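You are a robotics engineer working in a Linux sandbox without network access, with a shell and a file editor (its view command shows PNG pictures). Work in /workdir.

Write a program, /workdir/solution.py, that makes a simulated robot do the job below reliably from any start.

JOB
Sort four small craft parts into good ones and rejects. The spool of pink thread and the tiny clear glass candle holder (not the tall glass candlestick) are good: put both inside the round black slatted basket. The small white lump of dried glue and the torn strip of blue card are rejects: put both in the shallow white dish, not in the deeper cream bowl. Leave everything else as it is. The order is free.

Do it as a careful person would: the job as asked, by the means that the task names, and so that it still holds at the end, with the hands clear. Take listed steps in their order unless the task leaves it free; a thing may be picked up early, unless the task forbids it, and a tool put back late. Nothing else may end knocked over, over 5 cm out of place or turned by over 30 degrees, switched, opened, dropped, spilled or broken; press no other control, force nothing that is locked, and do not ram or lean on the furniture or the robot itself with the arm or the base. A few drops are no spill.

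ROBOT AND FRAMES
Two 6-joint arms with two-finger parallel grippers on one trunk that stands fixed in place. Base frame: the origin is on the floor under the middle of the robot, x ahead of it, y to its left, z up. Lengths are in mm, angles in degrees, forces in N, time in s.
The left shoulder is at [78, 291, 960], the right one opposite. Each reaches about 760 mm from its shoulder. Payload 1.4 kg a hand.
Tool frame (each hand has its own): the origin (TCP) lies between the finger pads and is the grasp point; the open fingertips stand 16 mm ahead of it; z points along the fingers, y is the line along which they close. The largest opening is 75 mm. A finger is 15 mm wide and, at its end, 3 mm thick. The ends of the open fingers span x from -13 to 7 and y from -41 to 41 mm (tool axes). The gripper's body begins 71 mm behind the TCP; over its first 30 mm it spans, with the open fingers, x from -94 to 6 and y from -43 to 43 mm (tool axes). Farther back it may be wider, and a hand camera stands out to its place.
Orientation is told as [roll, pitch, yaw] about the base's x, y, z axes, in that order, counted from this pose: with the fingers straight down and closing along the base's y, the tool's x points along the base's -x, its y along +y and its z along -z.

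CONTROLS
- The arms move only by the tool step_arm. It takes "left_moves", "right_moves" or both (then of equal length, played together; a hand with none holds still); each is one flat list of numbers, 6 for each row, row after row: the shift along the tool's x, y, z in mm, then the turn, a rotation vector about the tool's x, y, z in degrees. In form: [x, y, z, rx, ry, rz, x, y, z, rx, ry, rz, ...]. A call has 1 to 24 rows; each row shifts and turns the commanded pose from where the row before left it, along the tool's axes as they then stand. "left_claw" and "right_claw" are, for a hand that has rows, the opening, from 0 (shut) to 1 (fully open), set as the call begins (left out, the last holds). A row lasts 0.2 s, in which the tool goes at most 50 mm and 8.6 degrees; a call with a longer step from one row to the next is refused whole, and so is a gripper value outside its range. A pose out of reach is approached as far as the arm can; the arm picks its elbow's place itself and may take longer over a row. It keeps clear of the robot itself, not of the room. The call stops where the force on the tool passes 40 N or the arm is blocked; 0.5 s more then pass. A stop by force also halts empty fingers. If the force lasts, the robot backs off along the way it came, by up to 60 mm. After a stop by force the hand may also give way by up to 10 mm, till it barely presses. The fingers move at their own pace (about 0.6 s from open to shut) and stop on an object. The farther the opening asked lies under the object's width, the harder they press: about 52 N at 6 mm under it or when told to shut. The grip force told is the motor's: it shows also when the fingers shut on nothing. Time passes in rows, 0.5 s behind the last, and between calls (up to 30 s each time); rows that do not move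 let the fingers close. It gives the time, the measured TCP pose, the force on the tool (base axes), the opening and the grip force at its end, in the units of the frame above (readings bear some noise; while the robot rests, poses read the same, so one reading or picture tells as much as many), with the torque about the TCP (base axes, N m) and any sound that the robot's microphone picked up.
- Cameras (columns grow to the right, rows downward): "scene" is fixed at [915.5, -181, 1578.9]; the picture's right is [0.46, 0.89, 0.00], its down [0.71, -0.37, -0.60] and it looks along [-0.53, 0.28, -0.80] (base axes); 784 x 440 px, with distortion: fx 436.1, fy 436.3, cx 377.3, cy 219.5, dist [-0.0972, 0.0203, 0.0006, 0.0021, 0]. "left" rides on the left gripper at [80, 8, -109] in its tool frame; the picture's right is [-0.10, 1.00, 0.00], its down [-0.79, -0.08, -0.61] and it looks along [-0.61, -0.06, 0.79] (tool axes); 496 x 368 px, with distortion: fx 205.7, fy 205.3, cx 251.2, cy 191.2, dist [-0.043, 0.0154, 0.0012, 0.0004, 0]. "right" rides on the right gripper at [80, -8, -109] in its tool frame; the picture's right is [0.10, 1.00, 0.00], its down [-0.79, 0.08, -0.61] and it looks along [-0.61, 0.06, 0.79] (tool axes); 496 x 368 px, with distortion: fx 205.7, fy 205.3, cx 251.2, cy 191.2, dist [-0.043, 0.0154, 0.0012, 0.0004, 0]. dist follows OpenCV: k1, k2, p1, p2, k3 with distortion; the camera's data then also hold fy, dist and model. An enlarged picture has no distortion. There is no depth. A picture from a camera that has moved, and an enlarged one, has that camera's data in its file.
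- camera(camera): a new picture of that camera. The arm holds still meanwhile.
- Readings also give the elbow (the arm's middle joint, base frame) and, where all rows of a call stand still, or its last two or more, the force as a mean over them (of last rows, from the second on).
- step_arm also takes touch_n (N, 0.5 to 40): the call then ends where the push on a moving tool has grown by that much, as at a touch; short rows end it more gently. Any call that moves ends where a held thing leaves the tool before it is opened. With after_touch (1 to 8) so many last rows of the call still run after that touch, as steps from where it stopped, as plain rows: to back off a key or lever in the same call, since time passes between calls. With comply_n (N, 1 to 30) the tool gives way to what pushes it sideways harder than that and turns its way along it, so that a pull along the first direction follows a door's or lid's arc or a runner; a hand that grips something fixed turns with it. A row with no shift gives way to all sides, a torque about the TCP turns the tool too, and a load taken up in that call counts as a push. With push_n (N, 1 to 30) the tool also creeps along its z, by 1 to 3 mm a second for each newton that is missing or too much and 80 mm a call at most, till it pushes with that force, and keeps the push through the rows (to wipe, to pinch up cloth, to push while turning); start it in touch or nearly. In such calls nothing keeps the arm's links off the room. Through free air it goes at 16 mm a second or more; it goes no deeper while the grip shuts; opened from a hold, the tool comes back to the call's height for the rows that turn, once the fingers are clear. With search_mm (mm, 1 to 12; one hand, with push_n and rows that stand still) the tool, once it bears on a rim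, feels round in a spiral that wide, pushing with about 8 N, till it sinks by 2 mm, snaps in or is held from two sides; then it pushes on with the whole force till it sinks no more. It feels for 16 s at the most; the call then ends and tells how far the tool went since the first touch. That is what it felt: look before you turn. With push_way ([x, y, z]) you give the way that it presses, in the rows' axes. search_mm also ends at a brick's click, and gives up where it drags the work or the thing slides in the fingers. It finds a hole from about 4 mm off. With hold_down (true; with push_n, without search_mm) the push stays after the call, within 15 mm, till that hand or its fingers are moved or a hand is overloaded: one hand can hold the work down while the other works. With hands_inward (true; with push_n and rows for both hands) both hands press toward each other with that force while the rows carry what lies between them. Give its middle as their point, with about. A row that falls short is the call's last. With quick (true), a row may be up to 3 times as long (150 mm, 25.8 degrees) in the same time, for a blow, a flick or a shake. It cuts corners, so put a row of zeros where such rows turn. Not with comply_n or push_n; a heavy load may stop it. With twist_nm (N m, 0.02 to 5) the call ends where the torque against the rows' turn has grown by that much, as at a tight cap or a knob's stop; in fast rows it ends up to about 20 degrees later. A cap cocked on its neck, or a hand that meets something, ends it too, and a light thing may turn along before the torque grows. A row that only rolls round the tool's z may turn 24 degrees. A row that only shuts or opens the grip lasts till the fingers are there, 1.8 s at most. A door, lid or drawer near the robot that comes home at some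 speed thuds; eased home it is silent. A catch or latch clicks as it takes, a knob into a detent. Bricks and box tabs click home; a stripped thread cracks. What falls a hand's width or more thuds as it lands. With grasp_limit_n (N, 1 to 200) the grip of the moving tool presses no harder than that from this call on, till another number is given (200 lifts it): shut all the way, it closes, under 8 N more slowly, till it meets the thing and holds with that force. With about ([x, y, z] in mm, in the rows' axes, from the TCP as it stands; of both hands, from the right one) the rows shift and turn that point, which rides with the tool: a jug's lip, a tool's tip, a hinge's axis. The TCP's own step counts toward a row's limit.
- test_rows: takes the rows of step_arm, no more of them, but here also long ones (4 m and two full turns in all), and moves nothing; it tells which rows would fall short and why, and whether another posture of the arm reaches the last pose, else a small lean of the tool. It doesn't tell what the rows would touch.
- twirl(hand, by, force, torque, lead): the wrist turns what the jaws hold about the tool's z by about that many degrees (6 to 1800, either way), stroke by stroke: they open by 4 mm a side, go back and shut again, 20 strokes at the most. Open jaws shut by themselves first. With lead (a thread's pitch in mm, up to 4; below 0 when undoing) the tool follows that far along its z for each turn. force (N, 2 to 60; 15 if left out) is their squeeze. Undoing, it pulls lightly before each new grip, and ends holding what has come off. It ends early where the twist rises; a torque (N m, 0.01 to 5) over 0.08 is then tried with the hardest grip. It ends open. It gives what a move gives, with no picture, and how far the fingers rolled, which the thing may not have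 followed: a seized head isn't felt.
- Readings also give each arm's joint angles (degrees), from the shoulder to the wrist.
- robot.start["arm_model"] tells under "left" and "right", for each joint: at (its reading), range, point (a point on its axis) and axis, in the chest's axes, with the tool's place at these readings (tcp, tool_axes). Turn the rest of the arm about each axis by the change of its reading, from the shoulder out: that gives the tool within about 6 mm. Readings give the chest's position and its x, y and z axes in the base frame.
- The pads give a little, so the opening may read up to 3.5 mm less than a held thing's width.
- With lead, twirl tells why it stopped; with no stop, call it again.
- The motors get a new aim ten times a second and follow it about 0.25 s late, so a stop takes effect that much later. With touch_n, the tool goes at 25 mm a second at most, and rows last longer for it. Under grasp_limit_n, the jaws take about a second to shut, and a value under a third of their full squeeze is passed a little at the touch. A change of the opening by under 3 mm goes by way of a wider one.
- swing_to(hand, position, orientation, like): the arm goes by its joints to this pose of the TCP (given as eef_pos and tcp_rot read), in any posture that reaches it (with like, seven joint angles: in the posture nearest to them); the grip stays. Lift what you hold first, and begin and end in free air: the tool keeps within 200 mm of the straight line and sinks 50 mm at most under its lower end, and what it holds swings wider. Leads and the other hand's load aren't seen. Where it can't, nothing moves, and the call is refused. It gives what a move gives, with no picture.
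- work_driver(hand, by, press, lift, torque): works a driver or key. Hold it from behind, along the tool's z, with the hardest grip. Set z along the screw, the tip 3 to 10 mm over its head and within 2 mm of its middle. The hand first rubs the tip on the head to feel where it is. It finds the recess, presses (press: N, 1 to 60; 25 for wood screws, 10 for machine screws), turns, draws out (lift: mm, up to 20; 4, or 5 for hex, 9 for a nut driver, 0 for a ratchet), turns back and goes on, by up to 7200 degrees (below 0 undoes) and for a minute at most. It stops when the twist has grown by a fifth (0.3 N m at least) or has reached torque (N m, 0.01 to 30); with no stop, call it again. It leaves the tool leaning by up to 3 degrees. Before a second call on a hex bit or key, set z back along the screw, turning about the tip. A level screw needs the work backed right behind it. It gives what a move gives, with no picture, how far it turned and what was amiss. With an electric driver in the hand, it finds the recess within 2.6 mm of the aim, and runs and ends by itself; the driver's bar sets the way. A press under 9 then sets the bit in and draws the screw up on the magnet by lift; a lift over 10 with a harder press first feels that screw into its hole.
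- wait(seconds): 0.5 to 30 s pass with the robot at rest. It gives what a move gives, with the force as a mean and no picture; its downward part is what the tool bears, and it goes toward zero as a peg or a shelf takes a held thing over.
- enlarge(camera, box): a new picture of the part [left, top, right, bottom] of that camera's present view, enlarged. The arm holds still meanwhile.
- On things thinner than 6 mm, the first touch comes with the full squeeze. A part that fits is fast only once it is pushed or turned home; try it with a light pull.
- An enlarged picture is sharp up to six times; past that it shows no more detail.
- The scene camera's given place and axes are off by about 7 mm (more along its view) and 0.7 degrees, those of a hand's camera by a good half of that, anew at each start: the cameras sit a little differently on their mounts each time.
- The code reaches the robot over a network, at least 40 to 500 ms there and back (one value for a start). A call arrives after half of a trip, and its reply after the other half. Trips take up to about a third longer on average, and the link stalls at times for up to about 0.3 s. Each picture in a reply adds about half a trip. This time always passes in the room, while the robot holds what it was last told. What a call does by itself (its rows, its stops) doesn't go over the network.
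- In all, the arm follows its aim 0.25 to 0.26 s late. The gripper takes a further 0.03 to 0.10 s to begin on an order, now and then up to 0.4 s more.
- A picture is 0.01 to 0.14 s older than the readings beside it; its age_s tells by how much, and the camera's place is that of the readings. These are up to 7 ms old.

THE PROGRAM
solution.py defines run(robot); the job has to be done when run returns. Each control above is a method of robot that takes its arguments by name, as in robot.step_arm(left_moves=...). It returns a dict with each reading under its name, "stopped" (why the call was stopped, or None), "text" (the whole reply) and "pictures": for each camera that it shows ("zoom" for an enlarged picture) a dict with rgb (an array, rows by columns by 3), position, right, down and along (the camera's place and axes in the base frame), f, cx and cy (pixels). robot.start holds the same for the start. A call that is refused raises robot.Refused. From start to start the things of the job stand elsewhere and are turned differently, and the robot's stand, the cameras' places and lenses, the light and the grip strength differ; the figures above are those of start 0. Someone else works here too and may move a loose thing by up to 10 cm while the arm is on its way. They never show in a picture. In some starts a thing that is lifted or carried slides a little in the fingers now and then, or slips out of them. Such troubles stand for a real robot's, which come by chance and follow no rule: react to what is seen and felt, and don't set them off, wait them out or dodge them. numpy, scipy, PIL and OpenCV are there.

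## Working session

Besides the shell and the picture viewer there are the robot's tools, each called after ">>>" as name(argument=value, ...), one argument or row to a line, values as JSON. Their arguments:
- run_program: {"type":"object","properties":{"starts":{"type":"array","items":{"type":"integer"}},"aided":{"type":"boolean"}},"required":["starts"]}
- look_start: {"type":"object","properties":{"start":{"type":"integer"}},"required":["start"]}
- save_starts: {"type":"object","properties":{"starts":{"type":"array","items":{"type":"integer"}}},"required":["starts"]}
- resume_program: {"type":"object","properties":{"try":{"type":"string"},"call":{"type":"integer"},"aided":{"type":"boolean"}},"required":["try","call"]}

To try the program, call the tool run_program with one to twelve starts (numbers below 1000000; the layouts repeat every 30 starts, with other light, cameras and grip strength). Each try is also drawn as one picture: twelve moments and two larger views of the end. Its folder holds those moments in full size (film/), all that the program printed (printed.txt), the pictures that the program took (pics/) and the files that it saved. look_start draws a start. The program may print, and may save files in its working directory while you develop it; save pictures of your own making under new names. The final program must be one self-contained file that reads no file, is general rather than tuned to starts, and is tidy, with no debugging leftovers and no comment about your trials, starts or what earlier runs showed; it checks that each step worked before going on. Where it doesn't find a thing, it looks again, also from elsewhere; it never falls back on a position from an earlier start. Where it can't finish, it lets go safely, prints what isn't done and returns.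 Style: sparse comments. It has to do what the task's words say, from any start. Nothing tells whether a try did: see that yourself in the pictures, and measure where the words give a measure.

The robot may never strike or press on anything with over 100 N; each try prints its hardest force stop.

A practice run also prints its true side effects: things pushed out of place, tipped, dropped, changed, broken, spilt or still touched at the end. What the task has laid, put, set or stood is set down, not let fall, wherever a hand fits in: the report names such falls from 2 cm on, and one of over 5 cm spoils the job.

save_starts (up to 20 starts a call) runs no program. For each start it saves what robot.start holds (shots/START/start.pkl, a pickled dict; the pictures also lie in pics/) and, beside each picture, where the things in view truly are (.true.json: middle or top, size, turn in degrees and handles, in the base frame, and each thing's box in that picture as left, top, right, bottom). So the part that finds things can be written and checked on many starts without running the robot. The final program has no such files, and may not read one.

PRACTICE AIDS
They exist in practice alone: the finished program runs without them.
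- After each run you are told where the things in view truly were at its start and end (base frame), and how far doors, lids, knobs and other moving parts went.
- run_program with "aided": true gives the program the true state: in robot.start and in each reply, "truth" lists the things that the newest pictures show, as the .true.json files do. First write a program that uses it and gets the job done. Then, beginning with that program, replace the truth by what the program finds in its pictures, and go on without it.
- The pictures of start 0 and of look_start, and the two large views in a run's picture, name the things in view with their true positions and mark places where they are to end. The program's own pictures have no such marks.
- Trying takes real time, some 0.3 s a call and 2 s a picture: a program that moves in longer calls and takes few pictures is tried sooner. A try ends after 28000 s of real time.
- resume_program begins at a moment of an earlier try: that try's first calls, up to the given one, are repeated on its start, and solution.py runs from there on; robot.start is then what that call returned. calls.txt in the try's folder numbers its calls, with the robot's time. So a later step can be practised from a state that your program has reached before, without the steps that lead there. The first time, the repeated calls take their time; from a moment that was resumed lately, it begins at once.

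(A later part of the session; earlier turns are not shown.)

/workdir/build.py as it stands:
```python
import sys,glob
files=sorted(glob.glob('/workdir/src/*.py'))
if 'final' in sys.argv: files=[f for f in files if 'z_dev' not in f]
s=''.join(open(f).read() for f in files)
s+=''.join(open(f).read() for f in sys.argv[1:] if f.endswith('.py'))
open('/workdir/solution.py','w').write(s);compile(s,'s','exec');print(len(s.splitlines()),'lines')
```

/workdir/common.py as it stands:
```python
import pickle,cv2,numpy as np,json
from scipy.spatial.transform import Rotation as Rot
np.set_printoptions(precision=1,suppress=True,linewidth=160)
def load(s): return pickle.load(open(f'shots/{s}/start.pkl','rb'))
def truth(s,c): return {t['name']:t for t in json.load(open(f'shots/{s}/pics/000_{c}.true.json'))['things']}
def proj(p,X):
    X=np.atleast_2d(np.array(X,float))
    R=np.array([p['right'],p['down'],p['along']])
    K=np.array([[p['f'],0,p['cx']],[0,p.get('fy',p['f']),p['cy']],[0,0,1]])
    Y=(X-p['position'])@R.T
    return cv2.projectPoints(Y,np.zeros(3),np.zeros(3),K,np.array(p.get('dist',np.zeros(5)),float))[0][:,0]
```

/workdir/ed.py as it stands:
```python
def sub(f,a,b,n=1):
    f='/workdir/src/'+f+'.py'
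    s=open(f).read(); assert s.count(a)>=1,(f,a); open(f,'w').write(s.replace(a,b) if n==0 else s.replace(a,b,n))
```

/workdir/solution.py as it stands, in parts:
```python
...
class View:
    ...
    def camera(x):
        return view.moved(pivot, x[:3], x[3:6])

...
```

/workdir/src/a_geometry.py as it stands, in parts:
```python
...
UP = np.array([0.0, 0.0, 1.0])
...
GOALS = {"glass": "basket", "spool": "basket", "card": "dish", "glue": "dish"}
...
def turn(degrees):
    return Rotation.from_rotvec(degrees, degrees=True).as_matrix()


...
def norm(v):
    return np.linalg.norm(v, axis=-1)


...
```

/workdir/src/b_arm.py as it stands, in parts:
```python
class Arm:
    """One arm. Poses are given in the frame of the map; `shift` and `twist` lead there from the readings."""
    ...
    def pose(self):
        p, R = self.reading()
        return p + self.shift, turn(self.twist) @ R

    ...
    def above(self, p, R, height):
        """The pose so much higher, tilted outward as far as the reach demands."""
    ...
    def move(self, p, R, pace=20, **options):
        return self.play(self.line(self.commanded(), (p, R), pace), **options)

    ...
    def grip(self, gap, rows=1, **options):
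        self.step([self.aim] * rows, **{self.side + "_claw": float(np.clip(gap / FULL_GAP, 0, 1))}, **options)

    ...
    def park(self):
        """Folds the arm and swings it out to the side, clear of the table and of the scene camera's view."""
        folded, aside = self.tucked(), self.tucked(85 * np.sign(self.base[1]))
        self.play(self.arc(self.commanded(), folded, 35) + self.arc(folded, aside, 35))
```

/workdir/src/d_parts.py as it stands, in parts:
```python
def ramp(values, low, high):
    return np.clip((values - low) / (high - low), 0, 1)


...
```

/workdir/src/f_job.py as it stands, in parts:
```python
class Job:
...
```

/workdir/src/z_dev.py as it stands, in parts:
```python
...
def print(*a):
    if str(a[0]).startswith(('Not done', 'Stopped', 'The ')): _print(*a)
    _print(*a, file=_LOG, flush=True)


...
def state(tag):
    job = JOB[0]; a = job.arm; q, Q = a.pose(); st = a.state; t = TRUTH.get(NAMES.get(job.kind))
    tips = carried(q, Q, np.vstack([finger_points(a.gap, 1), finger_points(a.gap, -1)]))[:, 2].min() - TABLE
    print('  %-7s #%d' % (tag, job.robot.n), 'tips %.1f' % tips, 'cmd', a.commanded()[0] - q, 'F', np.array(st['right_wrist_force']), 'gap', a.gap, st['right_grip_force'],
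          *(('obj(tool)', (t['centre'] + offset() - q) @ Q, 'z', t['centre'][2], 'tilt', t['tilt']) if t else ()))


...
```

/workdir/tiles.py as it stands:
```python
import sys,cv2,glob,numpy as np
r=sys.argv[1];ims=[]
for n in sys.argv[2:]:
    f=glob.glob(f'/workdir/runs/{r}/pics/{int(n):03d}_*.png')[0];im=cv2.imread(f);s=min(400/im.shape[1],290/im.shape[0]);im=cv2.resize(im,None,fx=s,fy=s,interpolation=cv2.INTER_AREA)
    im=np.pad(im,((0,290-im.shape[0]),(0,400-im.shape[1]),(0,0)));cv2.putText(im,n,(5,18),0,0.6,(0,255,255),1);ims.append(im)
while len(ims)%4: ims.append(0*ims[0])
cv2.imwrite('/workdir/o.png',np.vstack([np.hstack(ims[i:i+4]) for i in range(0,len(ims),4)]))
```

View /workdir/o.png

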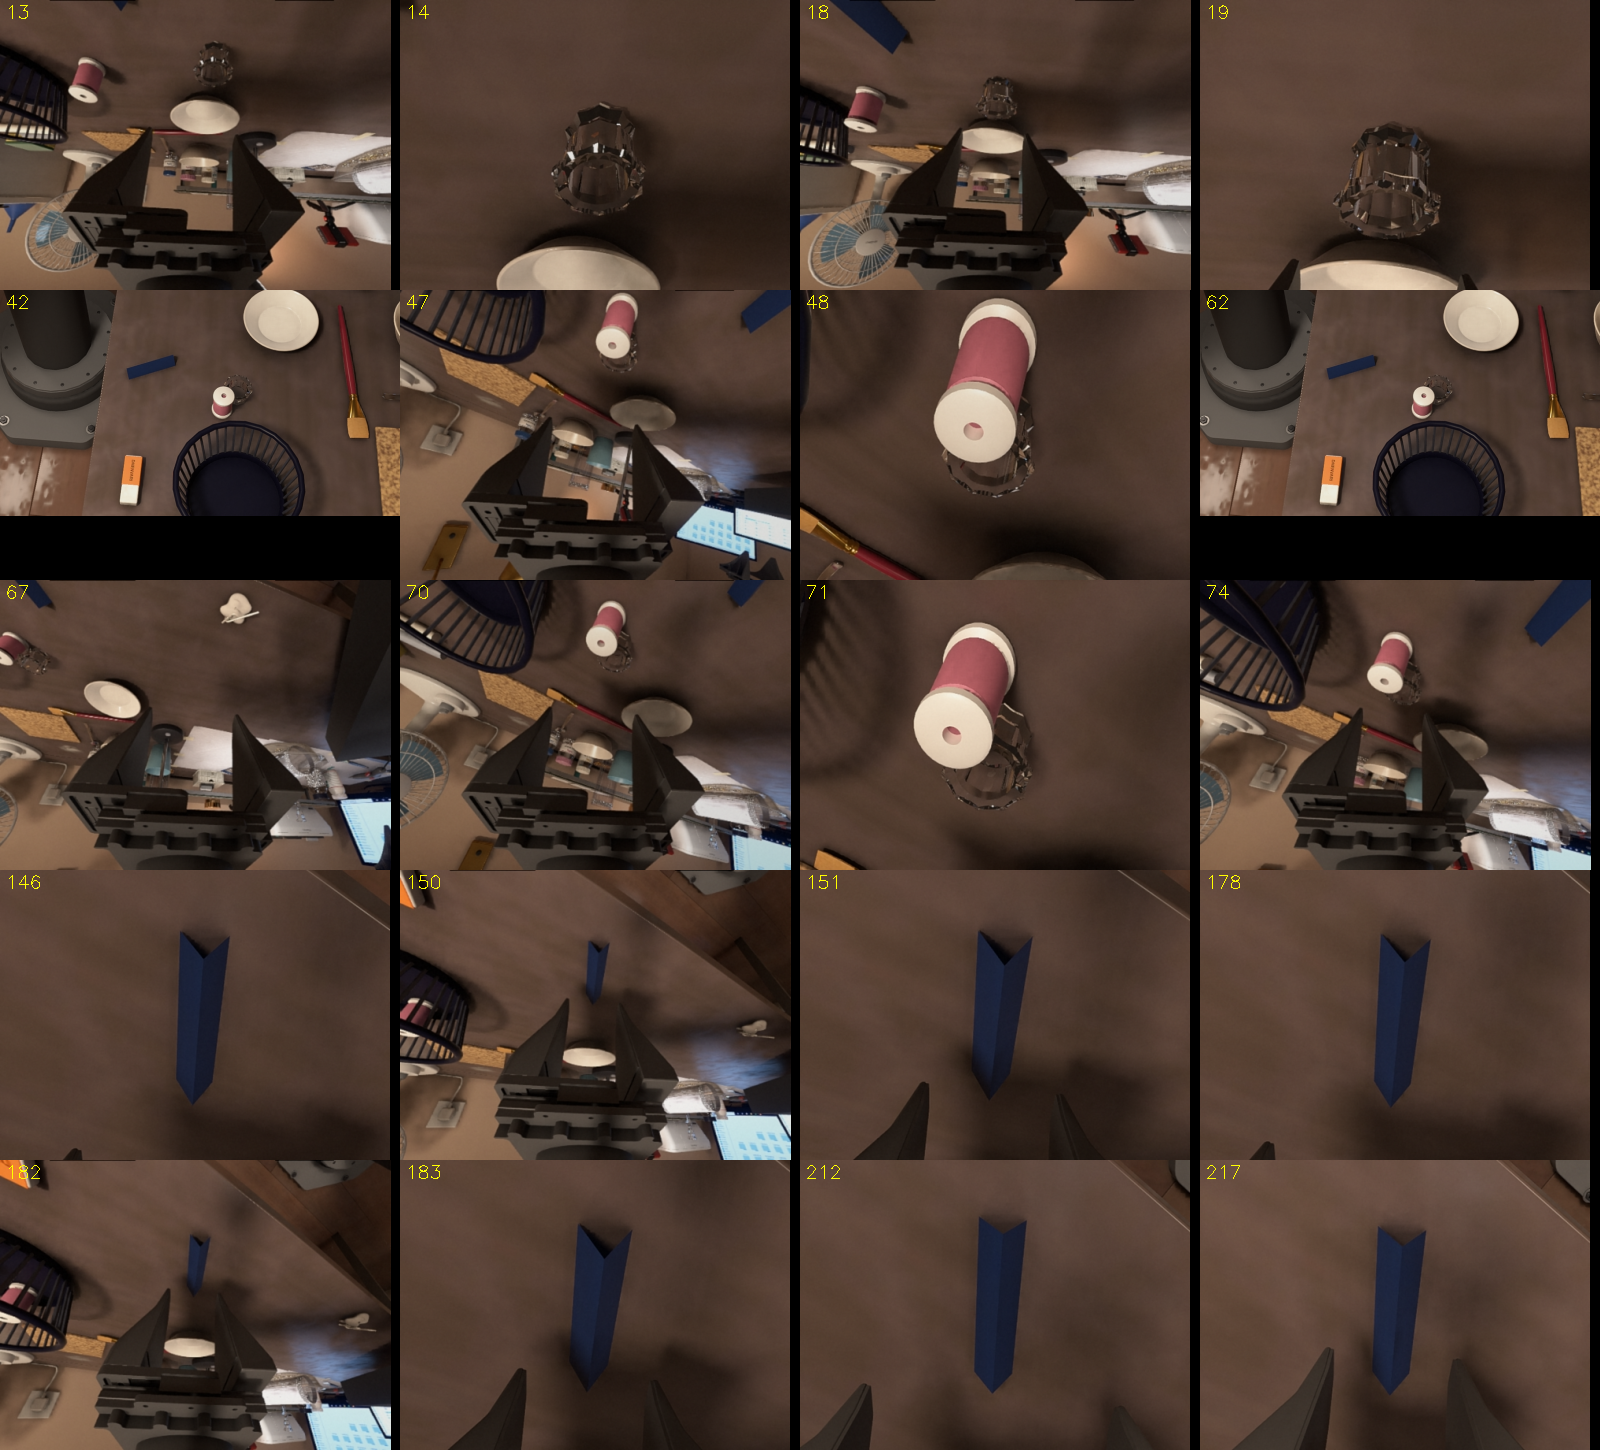

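```bash
cd /workdir && for k in GLASS SPOOL CARD GLUE; do echo "$k total $(python3 brief.py 022 023 024 028 029 | grep -c "^ *$k") slips $(python3 brief.py 022 023 024 028 029 | grep "^ *$k" | grep -c "left") failed $(python3 brief.py 022 023 024 028 029 | grep "^ *$k" | grep -c '!failed')"; done; python3 brief.py 022 023 024 028 029 | grep -E "^0|GLASS|SPOOL" | grep -B1 -E "left|failed" | cut -c1-250; echo; for r in runs/02[3489]*; do awk -v r=$r '/^PICK/{k=$2} /^  (shut|picked|lowered)/{if(k=="glass"){s=$0; sub(/.*obj\(tool\)/,"",s); sub(/\].*/,"]",s); o=o" "$1 s}} END{print substr(r,6), o}' $r/dev.txt; done | cut -c1-170 | tail -42
```

```text
GLASS total 53 slips 4 failed 6
SPOOL total 48 slips 0 failed 1
CARD total 58 slips 16 failed 7
GLUE total 61 slips 2 failed 16
023_start2 
   GLASS s0.91(1,0) mv:glass(-60,31,0)#14 s0.75(0,-2) s0.89(-2,-2) s0.84(-1,-1) g29.8 f13 STOP#29left !putback#30 gap0.8 ! not inside glass none survey 
--
023_start207 ! follow #16 hand ['basket 1.27 at [721. -77.] yaw 0 err [-3.8 -1.6]', 'dish 1.04 at [588.  55.] yaw 0 err [3.8 1.6]'] over 
   GLASS s0.87(-4,9) s0.76(-4,9) STOP#30left !failed#34 gap75.0 ! not inside glass none survey 
   GLASS s0.65(-1,0) s0.55(-11,6) mv:glass(23,8,0)#55 mv:card(18,13,0)#55 !failed#58 gap74.9 ! not inside glass none survey 
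--
   GLASS mv:spool(-7,-59,0)#12 s0.96(-2,-1) s0.97(-3,-2) g30.8 f2 f1 nudge#35 
   SPOOL ! lost none (close 0.22) !failed#52 gap74.9 ! not inside spool none survey 
--
028_start309 
   GLASS s0.96(-3,-1) s0.91(-5,-2) mv:glass(45,50,0)#17 mv:glass(20,21,0)#18 !failed#23 gap75.0 ! not inside glass none survey 
--
028_start319 
   GLASS mv:glass(-4,75,0)#10 s0.69(-3,-7) s0.69(4,-2) ! lost none (close 0.26) !failed#22 gap74.9 ! not inside glass none survey over 
--
028_start320 
   GLASS s0.82(-2,1) s0.70(-3,2) STOP#20left !failed#24 gap74.9 ! not inside glass none survey 
--
029_start302 
   GLASS s0.97(0,0) s0.95(-1,-2) STOP#20left !failed#24 gap74.9 ! not inside glass none survey 

023_start2  shut [10.   1.3 19.7] picked [10.3  0.9 19.5] shut [ 9.8 -0.9 18.6] picked [10.3  0.2 19.4] lowered [12.7 -2.1 16.7]
023_start201  shut [ 5.1  0.2 20.1] picked [ 5.5 -0.1 20.2] lowered [10.1  1.9 21.1]
023_start204  shut [ 4.7 -0.8 20.4] picked [ 5.7 -1.8 20.5] lowered [ 7.5 -1.9 15. ]
023_start207  shut [ 9.7 -7.5 16.9] shut [-16.   -7.   40.1] shut [-2.1 -5.2 25.7] picked [-1.7 -5.3 26.1] lowered [ 4.8 -1.4 19.9]
023_start218  shut [ 9.  -6.2 18.9] picked [ 9.7 -6.2 19.7] lowered [11.7  1.7 23. ]
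023_start223  shut [ 6.8 -2.3 12. ] picked [ 6.9 -0.9 13. ] lowered [ 5.6 -1.2 12.4]
023_start228  shut [ 2.4 -0.4  8.2] picked [ 4.1 -0.3  8.2] lowered [2.7 0.1 6. ]
023_start235  shut [12.   1.6 12.8] picked [12.4  1.8 13. ] lowered [10.4 -4.4 12.8]
024_start204  shut [ 7.7 -1.1 20.6] picked [ 8.3 -1.  21.3] lowered [10.4 -0.5 15.8]
024_start223  shut [ 5.8 -2.5 12.4] picked [ 5.8 -2.8 12. ] lowered [ 5.4  0.1 13.3]
024_start228  shut [ 4.1 -1.5  9.2] picked [ 4.3 -0.5  9.6] lowered [ 4.7 -1.2  7.8]
024_start241  shut [ 4.1  0.2 15.9] picked [ 4.6 -0.  15.9] lowered [ 9.5 -0.8 10.6]
024_start246  shut [ 0.6 -0.3 14.2] picked [ 1.3 -0.9 13.8] lowered [ 7.1 -2.   9.7]
024_start250  shut [ 2.8 -0.3 15.1] picked [ 2.7  1.  15.9] lowered [ 6.7 -2.1 12.6]
024_start254  shut [ 0.6 -1.5 14.8] picked [ 1.7 -0.2 14.5] lowered [ 0.5 -1.8  8.5]
024_start265  shut [ 5.7 -1.5 16.3] picked [ 6.2 -0.8 16.4] lowered [ 5.8 -2.8 14.1]
028_start300  shut [ 7.6 -1.3 20.5] picked [ 8.2  0.4 21. ] lowered [11.5 -1.3 21.9]
028_start303  shut [ 8.4  1.  14.4] picked [ 8.3  1.9 15.2] lowered [10.7 -2.2 13.5]
028_start304  shut [ 9.1 -5.3 10.6] picked [ 9.1 -4.1 11. ] lowered [ 8.7 -1.4  8.3]
028_start305  shut [ 7.9 -0.5 13. ] picked [ 8.9  1.4 13.2] lowered [ 8.6 -0.6 13.2]
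028_start307  shut [ 4.4  1.2 12.3] picked [ 5.9  0.2 12.9] lowered [ 8.  -1.9  9.5]
028_start309  shut [-62.8   6.   88.8] shut [-1.4 -1.  22.1] picked [-0.3  0.4 22.2] lowered [ 3.2  0.4 19. ]
028_start312  shut [16.3 -1.8 13.1] picked [17.8 -0.4 13.1] lowered [18.4 -1.3 12.5]
028_start317  shut [ 3.9 -1.  11.7] picked [ 4.4 -0.1 12.7] lowered [ 5.5 -0.9 11.4]
028_start319  shut [ 8.7 -1.2 16.4] picked [ 8.6  2.7 17.2] lowered [ 9.3 -1.5 13. ]
028_start320  shut [ 6.7 -4.3 15.9] shut [ 3.2 -4.  18.3] picked [ 3.3 -2.6 19.6] lowered [ 5.8 -1.2 16. ]
028_start323  shut [13.8 -0.8 16.2] picked [15.  -0.7 16.5] lowered [21.1 -0.2 13.5]
028_start326  shut [ 8.6 -4.  19.1] picked [ 9.9 -2.9 19. ] lowered [ 8.1 -0.4 22.4]
029_start301  shut [ 5.8 -0.5 16.2] picked [ 6.3  0.  17.7] lowered [ 9.3 -2.1  7.8]
029_start302  shut [ 6.7 -0.9 18.5] shut [ 6.3  1.2 21.1] picked [ 6.4  2.1 22.1] lowered [11.4  0.1 25.3]
029_start305  shut [ 1.7 -0.2  8.6] picked [2.6 0.7 8.8] lowered [ 1.8 -0.8  7.6]
029_start306  shut [ 2.3  0.7 13.2] picked [ 3.6  0.7 13.7] lowered [7.2 1.1 5.4]
029_start308  shut [ 7.7 -2.9 19.3] picked [ 8.4 -1.3 19.6] lowered [10.3 -1.  19.9]
029_start310  shut [-0.2 -0.8 16.7] picked [-0.7 -0.8 17. ] lowered [ 5.1 -1.1 16. ]
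029_start311  shut [ 4.2 -5.5 18.9] picked [ 4.  -5.  19.7] lowered [ 5.7 -0.4 17. ]
029_start313  shut [ 6.4 -3.6 15.2] picked [ 6.7 -3.5 15.1] lowered [ 6.5 -1.8 17.1]
029_start323  shut [10.4 -0.  16.8] picked [11.  -0.2 17.1] lowered [12.4 -1.8  7.4]
029_start324  shut [ 9.1 -1.6 19.3] picked [ 9.1 -2.5 19.1] lowered [12.1 -1.5 18.3]
029_start328  shut [ 2.4 -1.2 24.1] picked [ 2.2 -0.4 24.7] lowered [ 8.1 -0.6 18.4]
029_start329  shut [11.9 -2.4 12.9] picked [12.8 -1.2 12.7] lowered [11.1 -0.2 10.2]
```

```bash
cd /workdir && grep -h "STOP call.*held thing" runs/02[2389]*/dev.txt runs/024*/dev.txt | cut -c1-45 | tr '\n' ';'; echo; python3 t_plan.py glass,spool | cut -c1-110 | sed -n 6,26p; python3 t_plan.py glass,spool 'np.interp(far, [0, 1], v)=>np.interp(norm((goal.at - arm.base)[:2]), [660, 710], v)' | cut -c1-110 | sed -n '6,26p;31p'
```

```text
  STOP call 29 stopped in row 8 (right hand):;  STOP call 126 stopped in row 13 (right hand;  STOP call 157 stopped in row 24 (right hand;  STOP call 158 stopped in row 1 (right hand);  STOP call 88 stopped in row 11 (right hand);  STOP call 30 stopped in row 14 (right hand);  STOP call 102 stopped in row 1 (right hand);  STOP call 93 stopped in row 2 (right hand):;  STOP call 100 stopped in row 1 (right hand);  STOP call 89 stopped in row 7 (right hand):;  STOP call 20 stopped in row 15 (right hand);  STOP call 96 stopped in row 3 (right hand):;  STOP call 20 stopped in row 15 (right hand);  STOP call 149 stopped in row 13 (right hand;  STOP call 90 stopped in row 12 (right hand);  STOP call 109 stopped in row 1 (right hand);  STOP call 110 stopped in row 1 (right hand);  STOP call 113 stopped in row 9 (right hand);  STOP call 180 stopped in row 11 (right hand;  STOP call 103 stopped in row 3 (right hand);  STOP call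 104 stopped in row 2 (right hand);  STOP call 98 stopped in row 6 (right hand):;  STOP call 155 stopped in row 12 (right hand;  STOP call 232 stopped in row 3 (right hand);  STOP call 259 stopped in row 10 (right hand;
13 d623 gla f 2 [22 11 -1  7  0] wall 12 | spo f 0 [-19  -2   0   0   0] wall 9 |  room 13
10 d641 gla f 1 [21 12 -1  6  0] wall 9 | spo f 0 [-19  -1   2  -1   0] wall 8 |  room 13
14 d646 gla f 2 [23 13  2  8  0] wall 9 | spo f 0 [-18  -1   2   0   0] wall 9 |  room 13
15 d647 gla f 2 [22 13  0  8  0] wall 8 | spo f 0 [-18   0  -1   0   0] wall 9 |  room 12
 3 d654 gla f 1 [21 11 -3  5  0] wall 8 | spo f 1 [-18   0   1  -4   0] wall 9 |  room 13
20 d660 gla f 2 [28 11 -1  8  0] wall 8 | spo f 0 [-13  -1   0  -1   0] wall 9 |  room 13
 1 d664 gla f 2 [23 -9  7  8  0] wall 7 | spo f 0 [-17   2  -6  -2   0] wall 7 |  room 12
 0 d670 gla f 2 [31  8 -3  7  0] wall 7 | spo f 1 [-10   0   0  -2   0] wall 8 |  room 13
12 d672 gla f 2 [35 -8  5  9  0] wall 7 | spo f 0 [-6  0  1 -1  0] wall 9 |  room 13
17 d684 gla f 2 [29 -5  2 10  0] wall 6 | spo f 0 [-10   0   0   0   0] wall 6 |  room 9
26 d686 gla f 2 [24  0 -9 10  0] wall 7 | spo f 6 [-17  -1   3  -1   6] wall 8 |  room 11
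25 d694 gla f13 [ 24   6 -13  13  10] wall 7 | spo f 8 [-18   1  -2   1   8] wall 7 |  room 13
 2 d697 gla f14 [25 -6 11 14 12] wall 7 | spo f 9 [-17   0   0   2   9] wall 7 |  room 12
16 d704 gla f15 [ 22   6 -11  15  12] wall 6 | spo f14 [-21  -2   3   3  13] wall 8 |  room 13
23 d708 gla f20 [ 23   7 -13  17  17] wall 6 | spo f13 [-22  -1   2   3  13] wall 7 |  room 14
 9 d708 gla f16 [20  6 -7 15 13] wall 6 | spo f13 [-22  -1   2   3  13] wall 7 |  room 12
27 d708 gla f20 [22  6 -7 16 16] wall 7 | spo f14 [-20   0  -1   4  13] wall 7 |  room 11
 8 d712 gla f22 [22 -8 11 18 18] wall 6 | spo f14 [-21   1  -3   5  13] wall 6 |  room 12
21 d714 gla f25 [21 -8 11 18 21] wall 7 | spo f15 [-20   0   0   1  14] wall 7 |  room 11
19 d735 gla f34 [-16  12   1  12  32] wall 6 | spo f23 [10 -9  6 21 19] wall 8 |  room 11
11 d753 gla f35 [-20 -10   6  17  32] wall 4 | spo f32 [ -3  22 -10  24  28] wall 7 |  room 12
13 d623 gla f 2 [19 15  4  8  0] wall 9 | spo f 0 [-19  -5  13   0   0] wall 8 |  room 12
10 d641 gla f 1 [ 21 -13  -1   7   0] wall 8 | spo f 0 [-16   3 -12  -1   0] wall 7 |  room 11
14 d646 gla f 2 [ 23 -10   5   9   0] wall 8 | spo f 1 [-16   1  -4   0   1] wall 7 |  room 11
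15 d647 gla f 2 [ 25 -11   3  10   0] wall 8 | spo f 0 [-12   1  -4   0   0] wall 7 |  room 10
 3 d654 gla f 2 [ 28   2 -21   9   0] wall 8 | spo f 1 [-12   0  -1  -3   1] wall 7 |  room 11
20 d660 gla f 2 [29 -9  5  9  0] wall 7 | spo f 0 [-8  0  2  0  0] wall 7 |  room 8
 1 d664 gla f 2 [ 29   5 -12  11   0] wall 7 | spo f 4 [-11   0   2   0   4] wall 8 |  room 10
 0 d670 gla f 1 [25 -8 -1  6  0] wall 7 | spo f 4 [-14   0   2  -4   3] wall 6 |  room 11
12 d672 gla f 1 [24 -4  7  6  0] wall 7 | spo f 6 [-16   0   1  -4   6] wall 7 |  room 11
17 d684 gla f13 [21 10 -6  9 11] wall 6 | spo f11 [-19   0   0  -2  10] wall 8 |  room 12
26 d686 gla f 6 [22  1 -4  9  4] wall 7 | spo f10 [-20   0   2  -1  10] wall 7 |  room 13
25 d694 gla f16 [24 -4 20 14 13] wall 8 | spo f10 [-19   0  -1   1   9] wall 6 |  room 13
 2 d697 gla f16 [23  8 -9 13 13] wall 7 | spo f12 [-18  -1   0   2  12] wall 8 |  room 11
16 d704 gla f18 [26 10 -3 16 15] wall 6 | spo f12 [-17   1  -2   4  11] wall 7 |  room 13
23 d708 gla f20 [ 23   7 -13  17  17] wall 6 | spo f14 [-21  -2   4   4  13] wall 7 |  room 14
 9 d708 gla f21 [23  7 -8 16 18] wall 7 | spo f14 [-21   2  -1   4  13] wall 7 |  room 13
27 d708 gla f21 [23  7 -8 16 18] wall 7 | spo f14 [-21   2  -1   4  13] wall 7 |  room 13
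 8 d712 gla f22 [22 -8 11 18 18] wall 6 | spo f14 [-21   1  -3   5  13] wall 6 |  room 12
21 d714 gla f25 [21 -8 11 18 21] wall 7 | spo f15 [-20   0   0   1  14] wall 7 |  room 11
19 d735 gla f34 [-16  12   1  12  32] wall 6 | spo f23 [10 -9  6 21 19] wall 8 |  room 11
11 d753 gla f35 [-20 -10   6  17  32] wall 4 | spo f32 [ -3  22 -10  24  28] wall 7 |  room 12
falls [13.9 11.1] [39.8 34.8] n>20 [11  6] room [ 8  8 10 10 11 11 11 11 11 11 11 11 11 11 12 12 12 12 12 12 1
```

```bash
cd /workdir && python3 brief.py 024 028 029 | grep -E "CARD|GLUE" | grep -E "left|failed" | cut -c1-230; ls runs/030_start1001/pics | grep png | tr '\n' ' '; echo; ls runs/030_start1007/pics | grep png | tr '\n' ' '
```

```text
   CARD s0.88(-1,0) mv:card(67,17,0)#84 ! lost none (close 0.34) !failed#89 gap75.0 ! not inside card none survey 
   CARD s0.73(0,-2) s0.64(0,-3) L0.8 mv:card(4,3,0)#110 g7.4 f11 STOP#113left !putback#114 gap0.0 ! not inside card none survey 
   GLUE s0.85(-11,12) s0.95(-13,14) L7.0 L7.3 g34.2 f21 STOP#180left !putback#181 gap9.8 ! not inside glue none survey over over over over over survey over over over over over survey over over over over over Not done: the glue is 
   CARD s0.90(0,2) s0.86(0,2) L-0.5 g15.9 f9 f9 nudge#103 STOP#103left !heldup#103 gap9.2 !notlowered nudge#104 STOP#104left !putback#104 gap0.7 
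   CARD s0.88(3,-2) mv:card(53,-9,0)#80 s0.78(2,-4) s0.82(5,-2) s0.85(3,-1) s0.83(0,0) L1.4 STOP#98left !failed#102 gap75.0 ! not inside card none survey 
   CARD s0.73(1,-2) s0.72(3,-1) s0.66(2,-2) L1.9 nudge#128 mv:card(5,-7,0)#128 STOP#128stopped in row 3 (right hand): the force on the tool passed its limit at 40  mv:card(2,-4,0)#129 !failed#131 gap75.0 ! not inside card none sur
   CARD s0.74(3,-3) s0.62(4,-2) L1.7 nudge#154 STOP#155left !failed#159 gap75.0 ! not inside card none 
   CARD s0.73(2,-1) s0.50(1,0) L2.1 g17.2 f10 nudge#232 STOP#232left !putback#233 gap0.0 ! not inside card none survey 
   CARD s0.76(1,-1) s0.42(1,-1) L2.2 STOP#259left !failed#263 gap74.8 ! not inside card none survey 
   CARD s0.88(0,0) s0.84(-1,0) L-0.4 g17.4 f10 f9 nudge#100 STOP#100left !heldup#100 gap15.4 !notlowered f9 f9 nudge#111 nudge#113 
   GLUE s0.80(-1,0) s0.83(0,0) L1.2 L0.6 !eased#124 gap49.1 !failed#128 gap74.9 ! not inside glue none survey 
   GLUE s0.82(-1,0) s0.84(-1,0) L1.0 L-0.2 !eased#157 gap48.8 !failed#161 gap74.9 ! not inside glue none survey 
   GLUE s0.84(0,0) s0.88(-1,0) L1.8 L1.7 !eased#188 gap48.8 !failed#192 gap74.9 ! not inside glue none survey 
   GLUE s0.85(-1,0) s0.90(-3,0) L3.8 L2.5 !eased#221 gap48.0 !failed#225 gap74.9 ! not inside glue none survey 
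   GLUE s0.98(1,0) s0.86(1,0) L0.3 !failed#251 gap74.9 ! not inside glue none survey 
   CARD s0.84(-2,0) s0.81(-4,1) L0.2 g17.3 f13 STOP#89left !putback#90 gap0.0 ! not inside card none survey 
   GLUE s0.98(-3,0) s0.86(-9,-6) s1.04(-2,-1) s0.97(-2,1) s0.86(-8,-3) s1.02(-1,0) s0.96(-1,2) s1.07(-2,3) !failed#310 gap75.0 ! not inside glue none survey 
   CARD s0.88(1,-1) s0.88(0,-1) L-0.6 g17.1 f9 f9 STOP#96left !heldup#96 gap15.7 !notlowered f6 f6 mv:card(-7,-5,-11)#109 
   GLUE s0.70(0,1) s0.51(0,2) L2.5 g35.5 f13 mv:card(-3,-4,-8)#149 STOP#149left !putback#150 gap0.0 ! not inside card none survey
   CARD s0.86(0,0) s0.80(-2,-1) L1.4 g17.4 f11 STOP#90left !putback#91 gap0.0 ! not inside card none survey 
   CARD s0.82(0,0) s0.77(0,2) L-5.2 L-5.6 g16.8 f14 f15 nudge#109 STOP#109left !heldup#109 gap5.5 !notlowered nudge#110 STOP#110left !putback#110 gap0.0 
000_left.png 000_right.png 000_scene.png 001_scene.png 002_zoom.png 003_zoom.png 004_zoom.png 006_zoom.png 012_right.png 014_right.png 015_zoom.png 019_right.png 020_zoom.png 029_right.png 036_scene.png 040_scene.png 050_scene.png 051_zoom.png 055_right.png 056_zoom.png 060_right.png 061_zoom.png 071_right.png 072_scene.png 076_scene.png 080_scene.png 089_scene.png 090_zoom.png 091_scene.png 092_zoom.png 093_zoom.png 094_zoom.png 095_zoom.png 099_right.png 101_right.png 104_right.png 106_right.png 108_right.png 111_right.png 112_zoom.png 114_right.png 115_zoom.png 119_right.png 120_zoom.png 131_right.png 135_scene.png 139_scene.png 147_scene.png 148_zoom.png 151_right.png 152_zoom.png 156_right.png 157_zoom.png 167_right.png 171_scene.png 173_scene.png 181_scene.png 182_zoom.png 184_scene.png 185_zoom.png 186_zoom.png 187_scene.png 188_zoom.png 189_zoom.png 190_zoom.png 191_zoom.png 
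000_left.png 000_right.png 000_scene.png 001_scene.png 002_zoom.png 003_zoom.png 004_zoom.png 006_zoom.png 012_right.png 014_right.png 015_zoom.png 019_right.png 020_zoom.png 040_scene.png 041_zoom.png 042_scene.png 043_zoom.png 044_zoom.png 045_zoom.png 046_zoom.png 050_right.png 051_zoom.png 055_right.png 056_zoom.png 067_right.png 071_scene.png 078_scene.png 087_scene.png 088_zoom.png 092_right.png 093_zoom.png 096_right.png 097_zoom.png 106_scene.png 107_zoom.png 108_scene.png 109_zoom.png 110_zoom.png 111_zoom.png 112_zoom.png 116_right.png 117_zoom.png 120_right.png 121_zoom.png 130_right.png 134_scene.png 143_right.png 148_scene.png 154_scene.png 162_scene.png 163_zoom.png 166_right.png 167_zoom.png 171_right.png 172_zoom.png 183_right.png 188_scene.png 190_scene.png 198_scene.png 199_zoom.png 202_right.png 203_zoom.png 206_right.png 207_zoom.png 218_right.png 223_scene.png 226_scene.png 233_scene.png 234_zoom.png 236_scene.png 237_zoom.png 238_zoom.png 
```

```bash
cd /workdir && python3 tiles.py 030_start1001 90 112 185 186 && cp o.png o1.png && python3 tiles.py 030_start1007 15 20 43 44 51 56 93 97 110 117 121 130 134 143 237 238 && python3 -c "
import cv2,numpy as np
cv2.imwrite('o.png',np.vstack([cv2.imread('o1.png'),cv2.imread('o.png')]))"
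```

```text
(no output)
```

View /workdir/o.png

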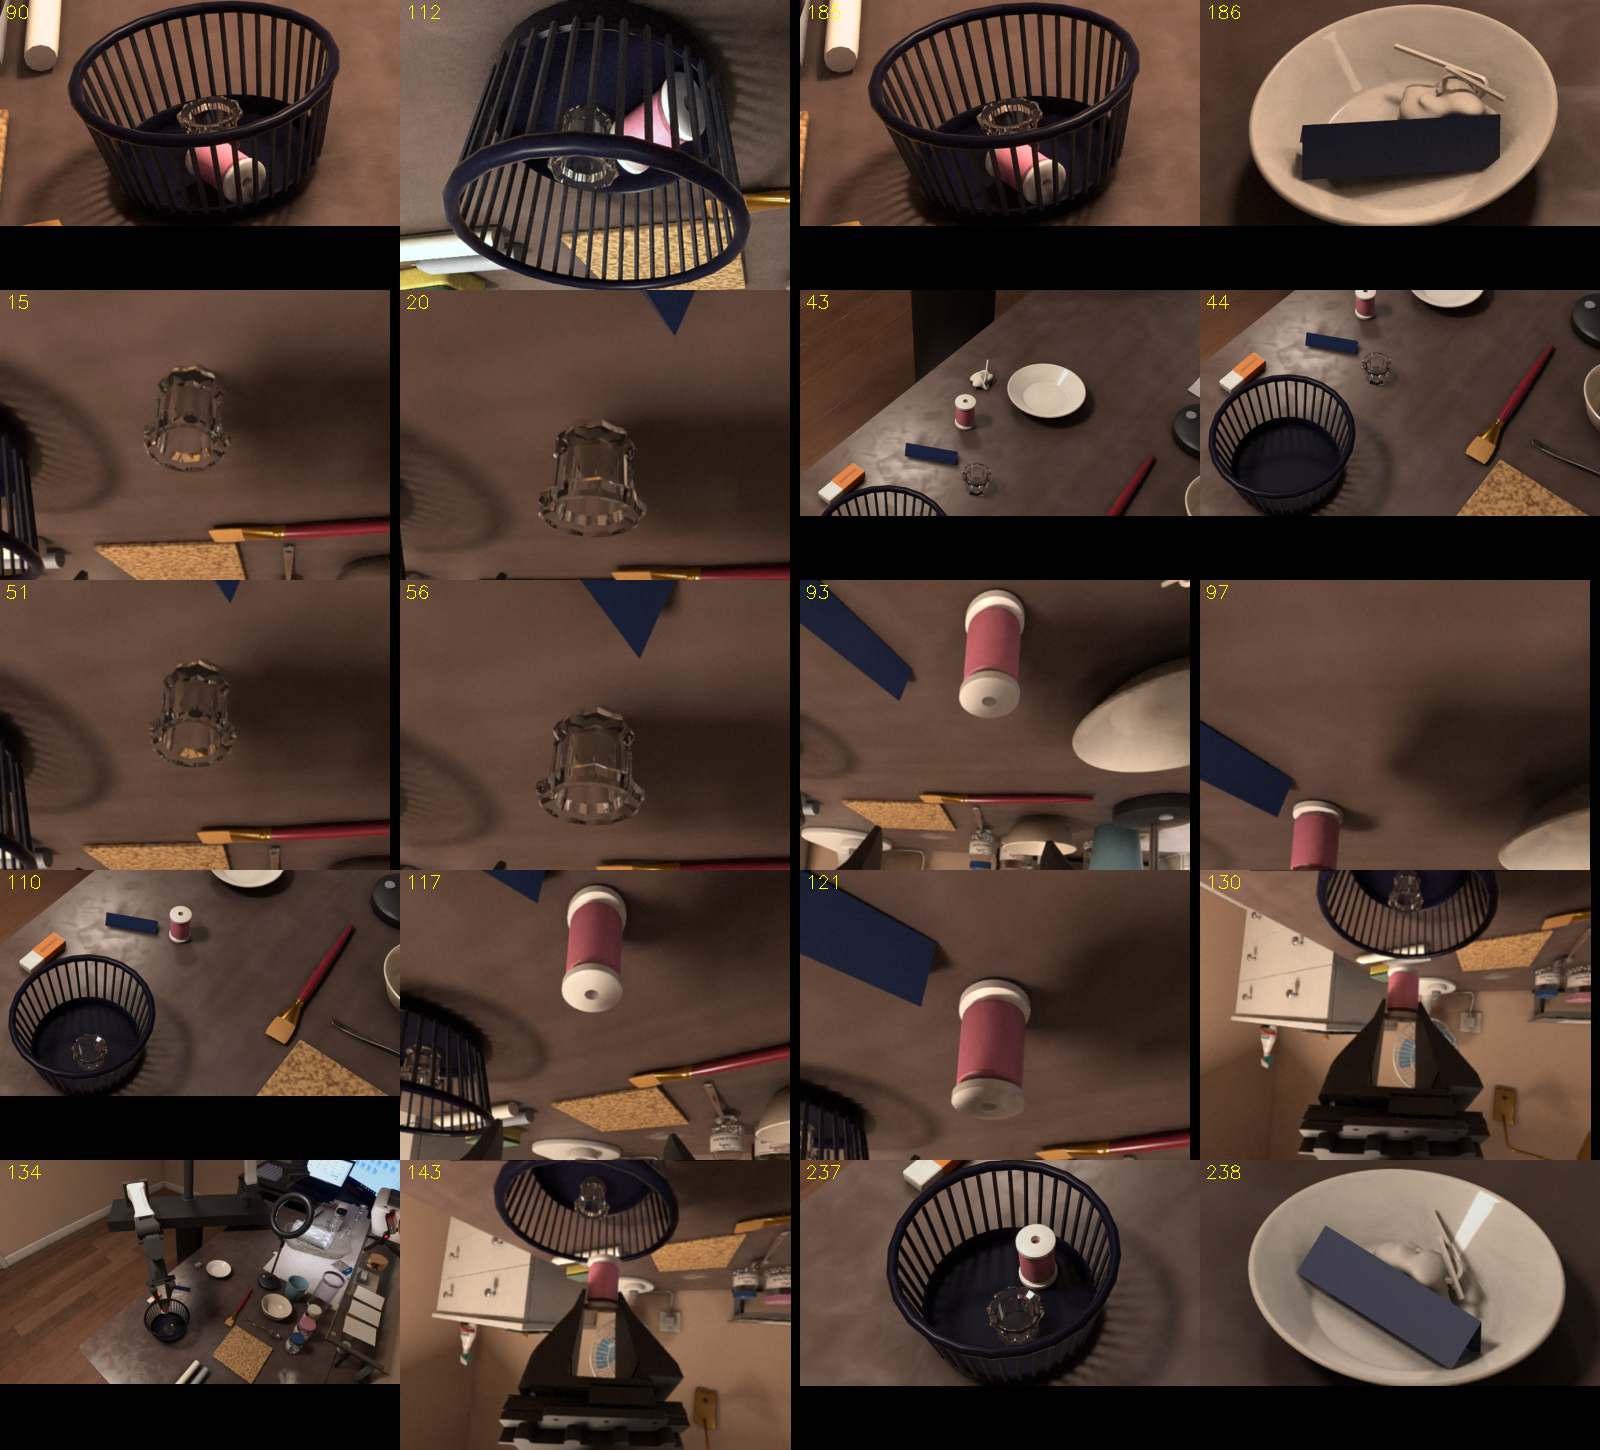

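```bash
cd /workdir && grep -h -A1 "^  shut" runs/028_start320/dev.txt runs/023_start207/dev.txt runs/023_start2/dev.txt | grep -B1 "STOP\|picked  #2[0-9]" | cut -c1-200; cat > x_slip.py <<'EOF'


def run(robot):
    arm = Arm(robot, "right")
    np.set_printoptions(precision=1, suppress=True)
    def tell(tag):
        r = robot.camera(camera="right")
        t = [t for t in r.get("truth", []) if "candle holder" in t["name"]]
        p, R = arm.pose()
        print(tag, "z", round(p[2], 1), "gap", arm.gap, arm.state["right_grip_force"], (np.array(t[0]["centre"]) - p) @ R if t else None, t[0]["centre"][2] if t else "", t[0]["tilt"] if t else "", arm.state["stopped"])
    tell("start")
    p, R = arm.pose()
    for h in (10, 20, 30, 40, 50, 60, 80):
        arm.move(*arm.above(p - R[:, 2] * [30, 30, 0] * min(h / 50, 1), R, h), pace=4)
        tell(h)
EOF
cat src/a_geometry.py src/b_arm.py x_slip.py > solution.py
```

```text
  shut    #19 tips 13.7 cmd [-2.3  0.6 -5.7] F [-1.8 -1.9  1.9] gap 30.8 14.8 obj(tool) [ 6.7 -4.3 15.9] z 764.0 tilt 0
  STOP call 20 stopped in row 15 (right hand): the held thing left the tool; the commanded pose is now the measured one
--
  shut    #29 tips 16.4 cmd [-1.1 -0.5 -3.5] F [-0.4  0.   1. ] gap 30.8 14.2 obj(tool) [ 9.7 -7.5 16.9] z 764.0 tilt 0
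  STOP call 30 stopped in row 14 (right hand): the held thing left the tool; the commanded pose is now the measured one
--
  shut    #206 tips -1.3 cmd [ -3.7  -3.4 -13.5] F [-2.  -1.1  4. ] gap 36.3 11.2 obj(tool) [ 0.   1.  10.9] z 756.0 tilt 18
  picked  #208 tips 41.9 cmd [4.2 3.1 6.7] F [ 0.3 -0.7 -3.3] gap 36.3 11.3 obj(tool) [ 1.3  0.9 11.7] z 798.0 tilt 20
--
  shut    #26 tips 18.7 cmd [-0.9 -0.4 -4.8] F [-1.8 -0.4  1.5] gap 29.8 15.7 obj(tool) [10.   1.3 19.7] z 764.0 tilt 0
  picked  #28 tips 56.8 cmd [ 4.4  2.2 11.7] F [ 0.9 -0.3 -2.9] gap 29.8 15.3 obj(tool) [10.3  0.9 19.5] z 802.0 tilt 2
```

>>> resume_program(
  try="029_start302",
  call=19,
  aided=true,
)

```text
start 302: the program ran to its end; ended at 46 s after 15 calls; force stops 0; side effects: candle cup is still touched; picture: runs/031_start302/film.png
truly, at the start (base frame, mm): thread spool middle [620.0, 25.0, 771.0], turned -1.0 degrees; round slatted basket middle [737.0, -133.0, 788.0], turned -36.0 degrees; small glass candle holder middle [562.0, -70.0, 764.0], turned 128.0 degrees; dried glue wad middle [374.0, 104.0, 756.0], turned 69.0 degrees; trinket dish middle [512.0, 53.0, 762.0], turned -44.0 degrees; torn card scrap middle [440.0, -98.0, 759.0], turned -23.0 degrees; ring light middle [585.0, 251.0, 955.0], turned -45.0 degrees; ring light key middle [563.0, 239.0, 772.0], slid to -0.0 (shut 0.0, open 2.0); eraser middle [624.0, -231.0, 756.0], turned -45.0 degrees
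truly, at the end (base frame, mm): thread spool middle [620.0, 25.0, 771.0], turned -1.0 degrees; round slatted basket middle [737.0, -133.0, 788.0], turned -36.0 degrees; small glass candle holder middle [537.0, -85.0, 821.0], turned 130.0 degrees; dried glue wad middle [374.0, 104.0, 756.0], turned 69.0 degrees; trinket dish middle [512.0, 53.0, 762.0], turned -44.0 degrees; torn card scrap middle [440.0, -98.0, 759.0], turned -23.0 degrees; eraser middle [624.0, -231.0, 756.0], turned -45.0 degrees; wide glue brush middle [695.0, 104.0, 756.0], turned -41.0 degrees; glue dish middle [211.0, 684.0, 763.0], turned -26.0 degrees; ring light key middle [563.0, 239.0, 772.0], slid to -0.0 (shut 0.0, open 2.0); glued vase middle [325.0, 578.0, 802.0], turned -45.0 degrees; silver glitter jar lid middle [203.0, 799.0, 866.0], turned -45.0 degrees; flat glue brush middle [57.0, 774.0, 756.0], turned -53.0 degrees; shallow plastic tub middle [344.0, 598.0, 777.0], turned -28.0 degrees; ring light middle [585.0, 251.0, 955.0], turned -45.0 degrees; silver glitter jar middle [203.0, 799.0, 811.0], turned -45.0 degrees
truly, parts that move: ring light key slides from 0 (shut) to 2 (open) mm: -0 at the start, -0 to -0 on the way, -0 at the end
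start z 781.8 gap 29.8 16.4 [ 8.8 -2.9 16.2] 764.0 0 None
10 z 782.5 gap 29.8 15.9 [ 9.4 -2.6 16.5] 764.0 0 None
20 z 787.7 gap 29.8 16.2 [ 9.4 -3.3 16.6] 769.0 2 None
30 z 798.4 gap 30.4 0.1 [11.6 -1.9 18.3] 777.0 1 None
40 z 809.0 gap 29.8 16.3 [11.  -2.3 18.3] 788.0 1 None
50 z 818.3 gap 29.8 16.3 [11.4 -2.5 18.3] 797.0 1 None
60 z 823.6 gap 29.8 16.0 [10.7 -1.8 18. ] 803.0 2 None
80 z 842.7 gap 29.8 16.8 [11.9 -2.2 18.3] 821.0 2 None
```

```bash
cd /workdir && cat > /tmp/e4.py <<'EOF'
import sys; sys.path.insert(0,'/workdir')
from ed import sub
sub('e_plan','''    far = np.clip((norm((goal.at - arm.base)[:2]) - 590) / 90, 0, 1)
''','''    distance = norm((goal.at - arm.base)[:2])
    far, shallow = ramp(distance, 590, 680), ramp(distance, 650, 690) * (len(failed) < 3)
''')
sub('e_plan','np.interp(far, [0, 1], v)','np.interp(shallow, [0, 1], v)')
sub('d_find','''def ramp(values, low, high):
    return np.clip((values - low) / (high - low), 0, 1)


''','')
sub('a_geometry','''def grid(*axes):''','''def ramp(values, low, high):
    return np.clip((values - low) / (high - low), 0, 1)


def grid(*axes):''')
sub('f_job','but no camera shows it there.','but could not be made out there.')
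EOF
python3 /tmp/e4.py; cat r_glue.py; cat > r_tip.py <<'EOF'


_dev = run
def run(robot):
    arm = Arm(robot, "right")
    p, R = arm.pose()
    arm.move(p + 35 * UP, R, pace=6)
    Q = turn(-65 * R[:, 1] * np.sign((turn(10 * R[:, 1]) @ R)[2, 2] - R[2, 2])) @ R
    arm.move(p + [-10, 0, 35], Q, pace=4)
    arm.move(p + [-10, 0, 10], Q, pace=4)
    arm.grip(75, 5)
    arm.move(p + [-10, 0, 100], Q, pace=10)
    arm.park()
    robot.start = dict(robot.start, **robot.camera(camera="scene"))
    _init = Job.__init__
    def init(job, robot):
        _init(job, robot); job.handled.add("glass")
    Job.__init__ = init
    for k in ("card", "glue", "spool"): GOALS.pop(k)
    _dev(robot)
EOF
python3 build.py r_tip.py
```

```text
_run2 = run
def run(robot):
    robot.start.setdefault('arm_model', {'right': {'point': [[60.0, -300.0, -40.9]]}, 'left': {'point': [[60.0, 300.0, -40.9]]}})
    def seed(r, job, robot):
        job.handled = set(GOALS); job.sorted = set(DONE); job.released = set(DONE)
    hook(Job, '__init__', None, seed)
    _run2(robot)
DONE = ['glass', 'spool']
1390 linesTraceback (most recent call last):
  File "/tmp/e4.py", line 8, in <module>
    sub('d_find','''def ramp(values, low, high):
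    ~~~^^^^^^^^^^^^^^^^^^^^^^^^^^^^^^^^^^^^^^^^^
        return np.clip((values - low) / (high - low), 0, 1)
        ^^^^^^^^^^^^^^^^^^^^^^^^^^^^^^^^^^^^^^^^^^^^^^^^^^^
    
    
    
    
    ''','')
    ^^^^^^^
  File "/workdir/ed.py", line 3, in sub
    s=open(f).read(); assert s.count(a)>=1,(f,a); open(f,'w').write(s.replace(a,b) if n==0 else s.replace(a,b,n))
                             ^^^^^^^^^^^^^
AssertionError: ('/workdir/src/d_find.py', 'def ramp(values, low, high):\n    return np.clip((values - low) / (high - low), 0, 1)\n\n\n')
```

>>> resume_program(
  try="029_start324",
  call=20,
  aided=true,
)

```text
start 324: the program ran to its end; ended at 183 s after 83 calls; force stops 0; side effects: candle cup broken; candle cup was dropped, not set down; small glass candle holder was let fall 6080 cm into its place; picture: runs/032_start324/film.png
truly, at the start (base frame, mm): thread spool middle [682.0, 11.0, 771.0], turned -100.0 degrees; round slatted basket middle [793.0, -120.0, 788.0], turned 146.0 degrees; small glass candle holder middle [453.0, 50.0, 764.0], turned -142.0 degrees; dried glue wad middle [428.0, 150.0, 756.0], turned -149.0 degrees; trinket dish middle [617.0, 115.0, 762.0], turned -45.0 degrees; torn card scrap middle [595.0, -64.0, 759.0], turned 15.0 degrees; ring light middle [620.0, 286.0, 955.0], turned -45.0 degrees
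truly, at the end (base frame, mm): thread spool middle [682.0, 11.0, 771.0], turned -100.0 degrees; round slatted basket middle [793.0, -120.0, 788.0], turned 146.0 degrees; small glass candle holder middle [8979.0, 1700.0, -60014.0], turned 63.0 degrees; dried glue wad middle [428.0, 150.0, 756.0], turned -149.0 degrees; trinket dish middle [617.0, 115.0, 762.0], turned -45.0 degrees; torn card scrap middle [595.0, -64.0, 759.0], turned 15.0 degrees; glue dish middle [246.0, 719.0, 763.0], turned -26.0 degrees; glued vase middle [361.0, 613.0, 802.0], turned -45.0 degrees; flat glue brush middle [93.0, 810.0, 756.0], turned -53.0 degrees; silver glitter jar lid middle [239.0, 834.0, 866.0], turned -45.0 degrees; shallow plastic tub middle [379.0, 633.0, 777.0], turned -28.0 degrees; silver glitter jar middle [239.0, 834.0, 811.0], turned -45.0 degrees; glue bottle lid middle [166.0, 894.0, 861.0], turned 105.0 degrees; plastic offcut middle [164.0, 851.0, 751.0], turned -38.0 degrees
truly, parts that move: ring light key slides from 0 (shut) to 2 (open) mm: -0 at the start, -0 to -0 on the way, -0 at the end
Not done: the glass is not in the basket.
```

```bash
cd /workdir && grep -n -B2 -A4 "def ramp" src/*.py; head -30 runs/032_start324/dev.txt | cut -c1-200; grep -n "shut\|picked" runs/029_start324/dev.txt | head -2 | cut -c1-160
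```

```text
src/d_parts.py-1-
src/d_parts.py-2-
src/d_parts.py:3:def ramp(values, low, high):
src/d_parts.py-4-    return np.clip((values - low) / (high - low), 0, 1)
src/d_parts.py-5-
src/d_parts.py-6-
src/d_parts.py-7-def channels(patch):
SURVEY ['glass']
OVER [643.3 -18.  750. ]
  SHORT call 7 ow 6 (row 6: joint 4 at its end (1 is at the shoulder); short by 24.0 mm and 3.0 degrees) [-97.3, 11.3, 0.0, 83.5, 87.3, 97.0, -3.3]
  look #8 [] twist [0. 0. 0.] shift [  7.6 -10.6   0. ] mounts 1
SURVEY ['glass']
OVER [381.2 158.7 750. ]
  look #16 ['dish'] twist [ 0.7 -2.6  1.6] shift [ 0.9 -5.2  1.8] mounts 2
OVER [518.7  21.2 750. ]
  look #18 ['basket', 'dish'] twist [-1.  -3.4 -2.1] shift [-4.3 11.5  3.1] mounts 3
OVER [ 600.9 -155.1  750. ]
  look #20 ['basket', 'dish'] twist [-1.9 -3.2 -2.3] shift [-5.1  8.9  4.8] mounts 4
OVER [ 744.7 -154.5  750. ]
  look #22 ['basket'] twist [-0.7 -3.2 -2.5] shift [-7.3  7.6  6.3] mounts 5
OVER [657.6  45.  750. ]
  look #24 ['basket', 'dish'] twist [-0.5 -2.8 -2.3] shift [-6.7  6.3  5.1] mounts 6
OVER [ 787.1 -109.   750. ]
  look #26 ['basket'] twist [ 0.3 -2.8 -2. ] shift [-8.3  6.4  7.9] mounts 7
! not inside glass none
! peer glass False
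SURVEY ['glass']
OVER [381.2 158.7 750. ]
  look #38 ['dish'] twist [ 0.3 -2.3 -1.2] shift [-5.4  7.3  6.9] mounts 8
OVER [518.7  21.2 750. ]
  look #40 ['basket', 'dish'] twist [-1.  -2.8 -2.2] shift [-6.3  9.7  7.1] mounts 9
OVER [ 600.9 -155.1  750. ]
  look #42 ['basket', 'dish'] twist [-1.9 -2.8 -2.6] shift [-6.3  8.8  8. ] mounts 10
OVER [ 744.7 -154.5  750. ]
  look #44 ['basket'] twist [-0.9 -2.7 -2.9] shift [-8.   7.5  7.8] mounts 11
OVER [657.6  45.  750. ]
  look #46 ['basket', 'dish'] twist [-0.6 -2.5 -2.8] shift [-7.3  7.8  5.8] mounts 12
25:  shut    #19 tips 17.7 cmd [-1.4 -1.8 -6.4] F [-0.7 -0.8  1.2] gap 30.0 16.2 obj(tool) [ 9.1 -1.6 19.3] z 764.0 tilt 0
26:  picked  #21 tips 59.7 cmd [1.7 0.7 8. ] F [ 1.3  2.3 -2.1] gap 30.0 15.9 obj(tool) [ 9.1 -2.5 19.1] z 806.0 tilt 1
```

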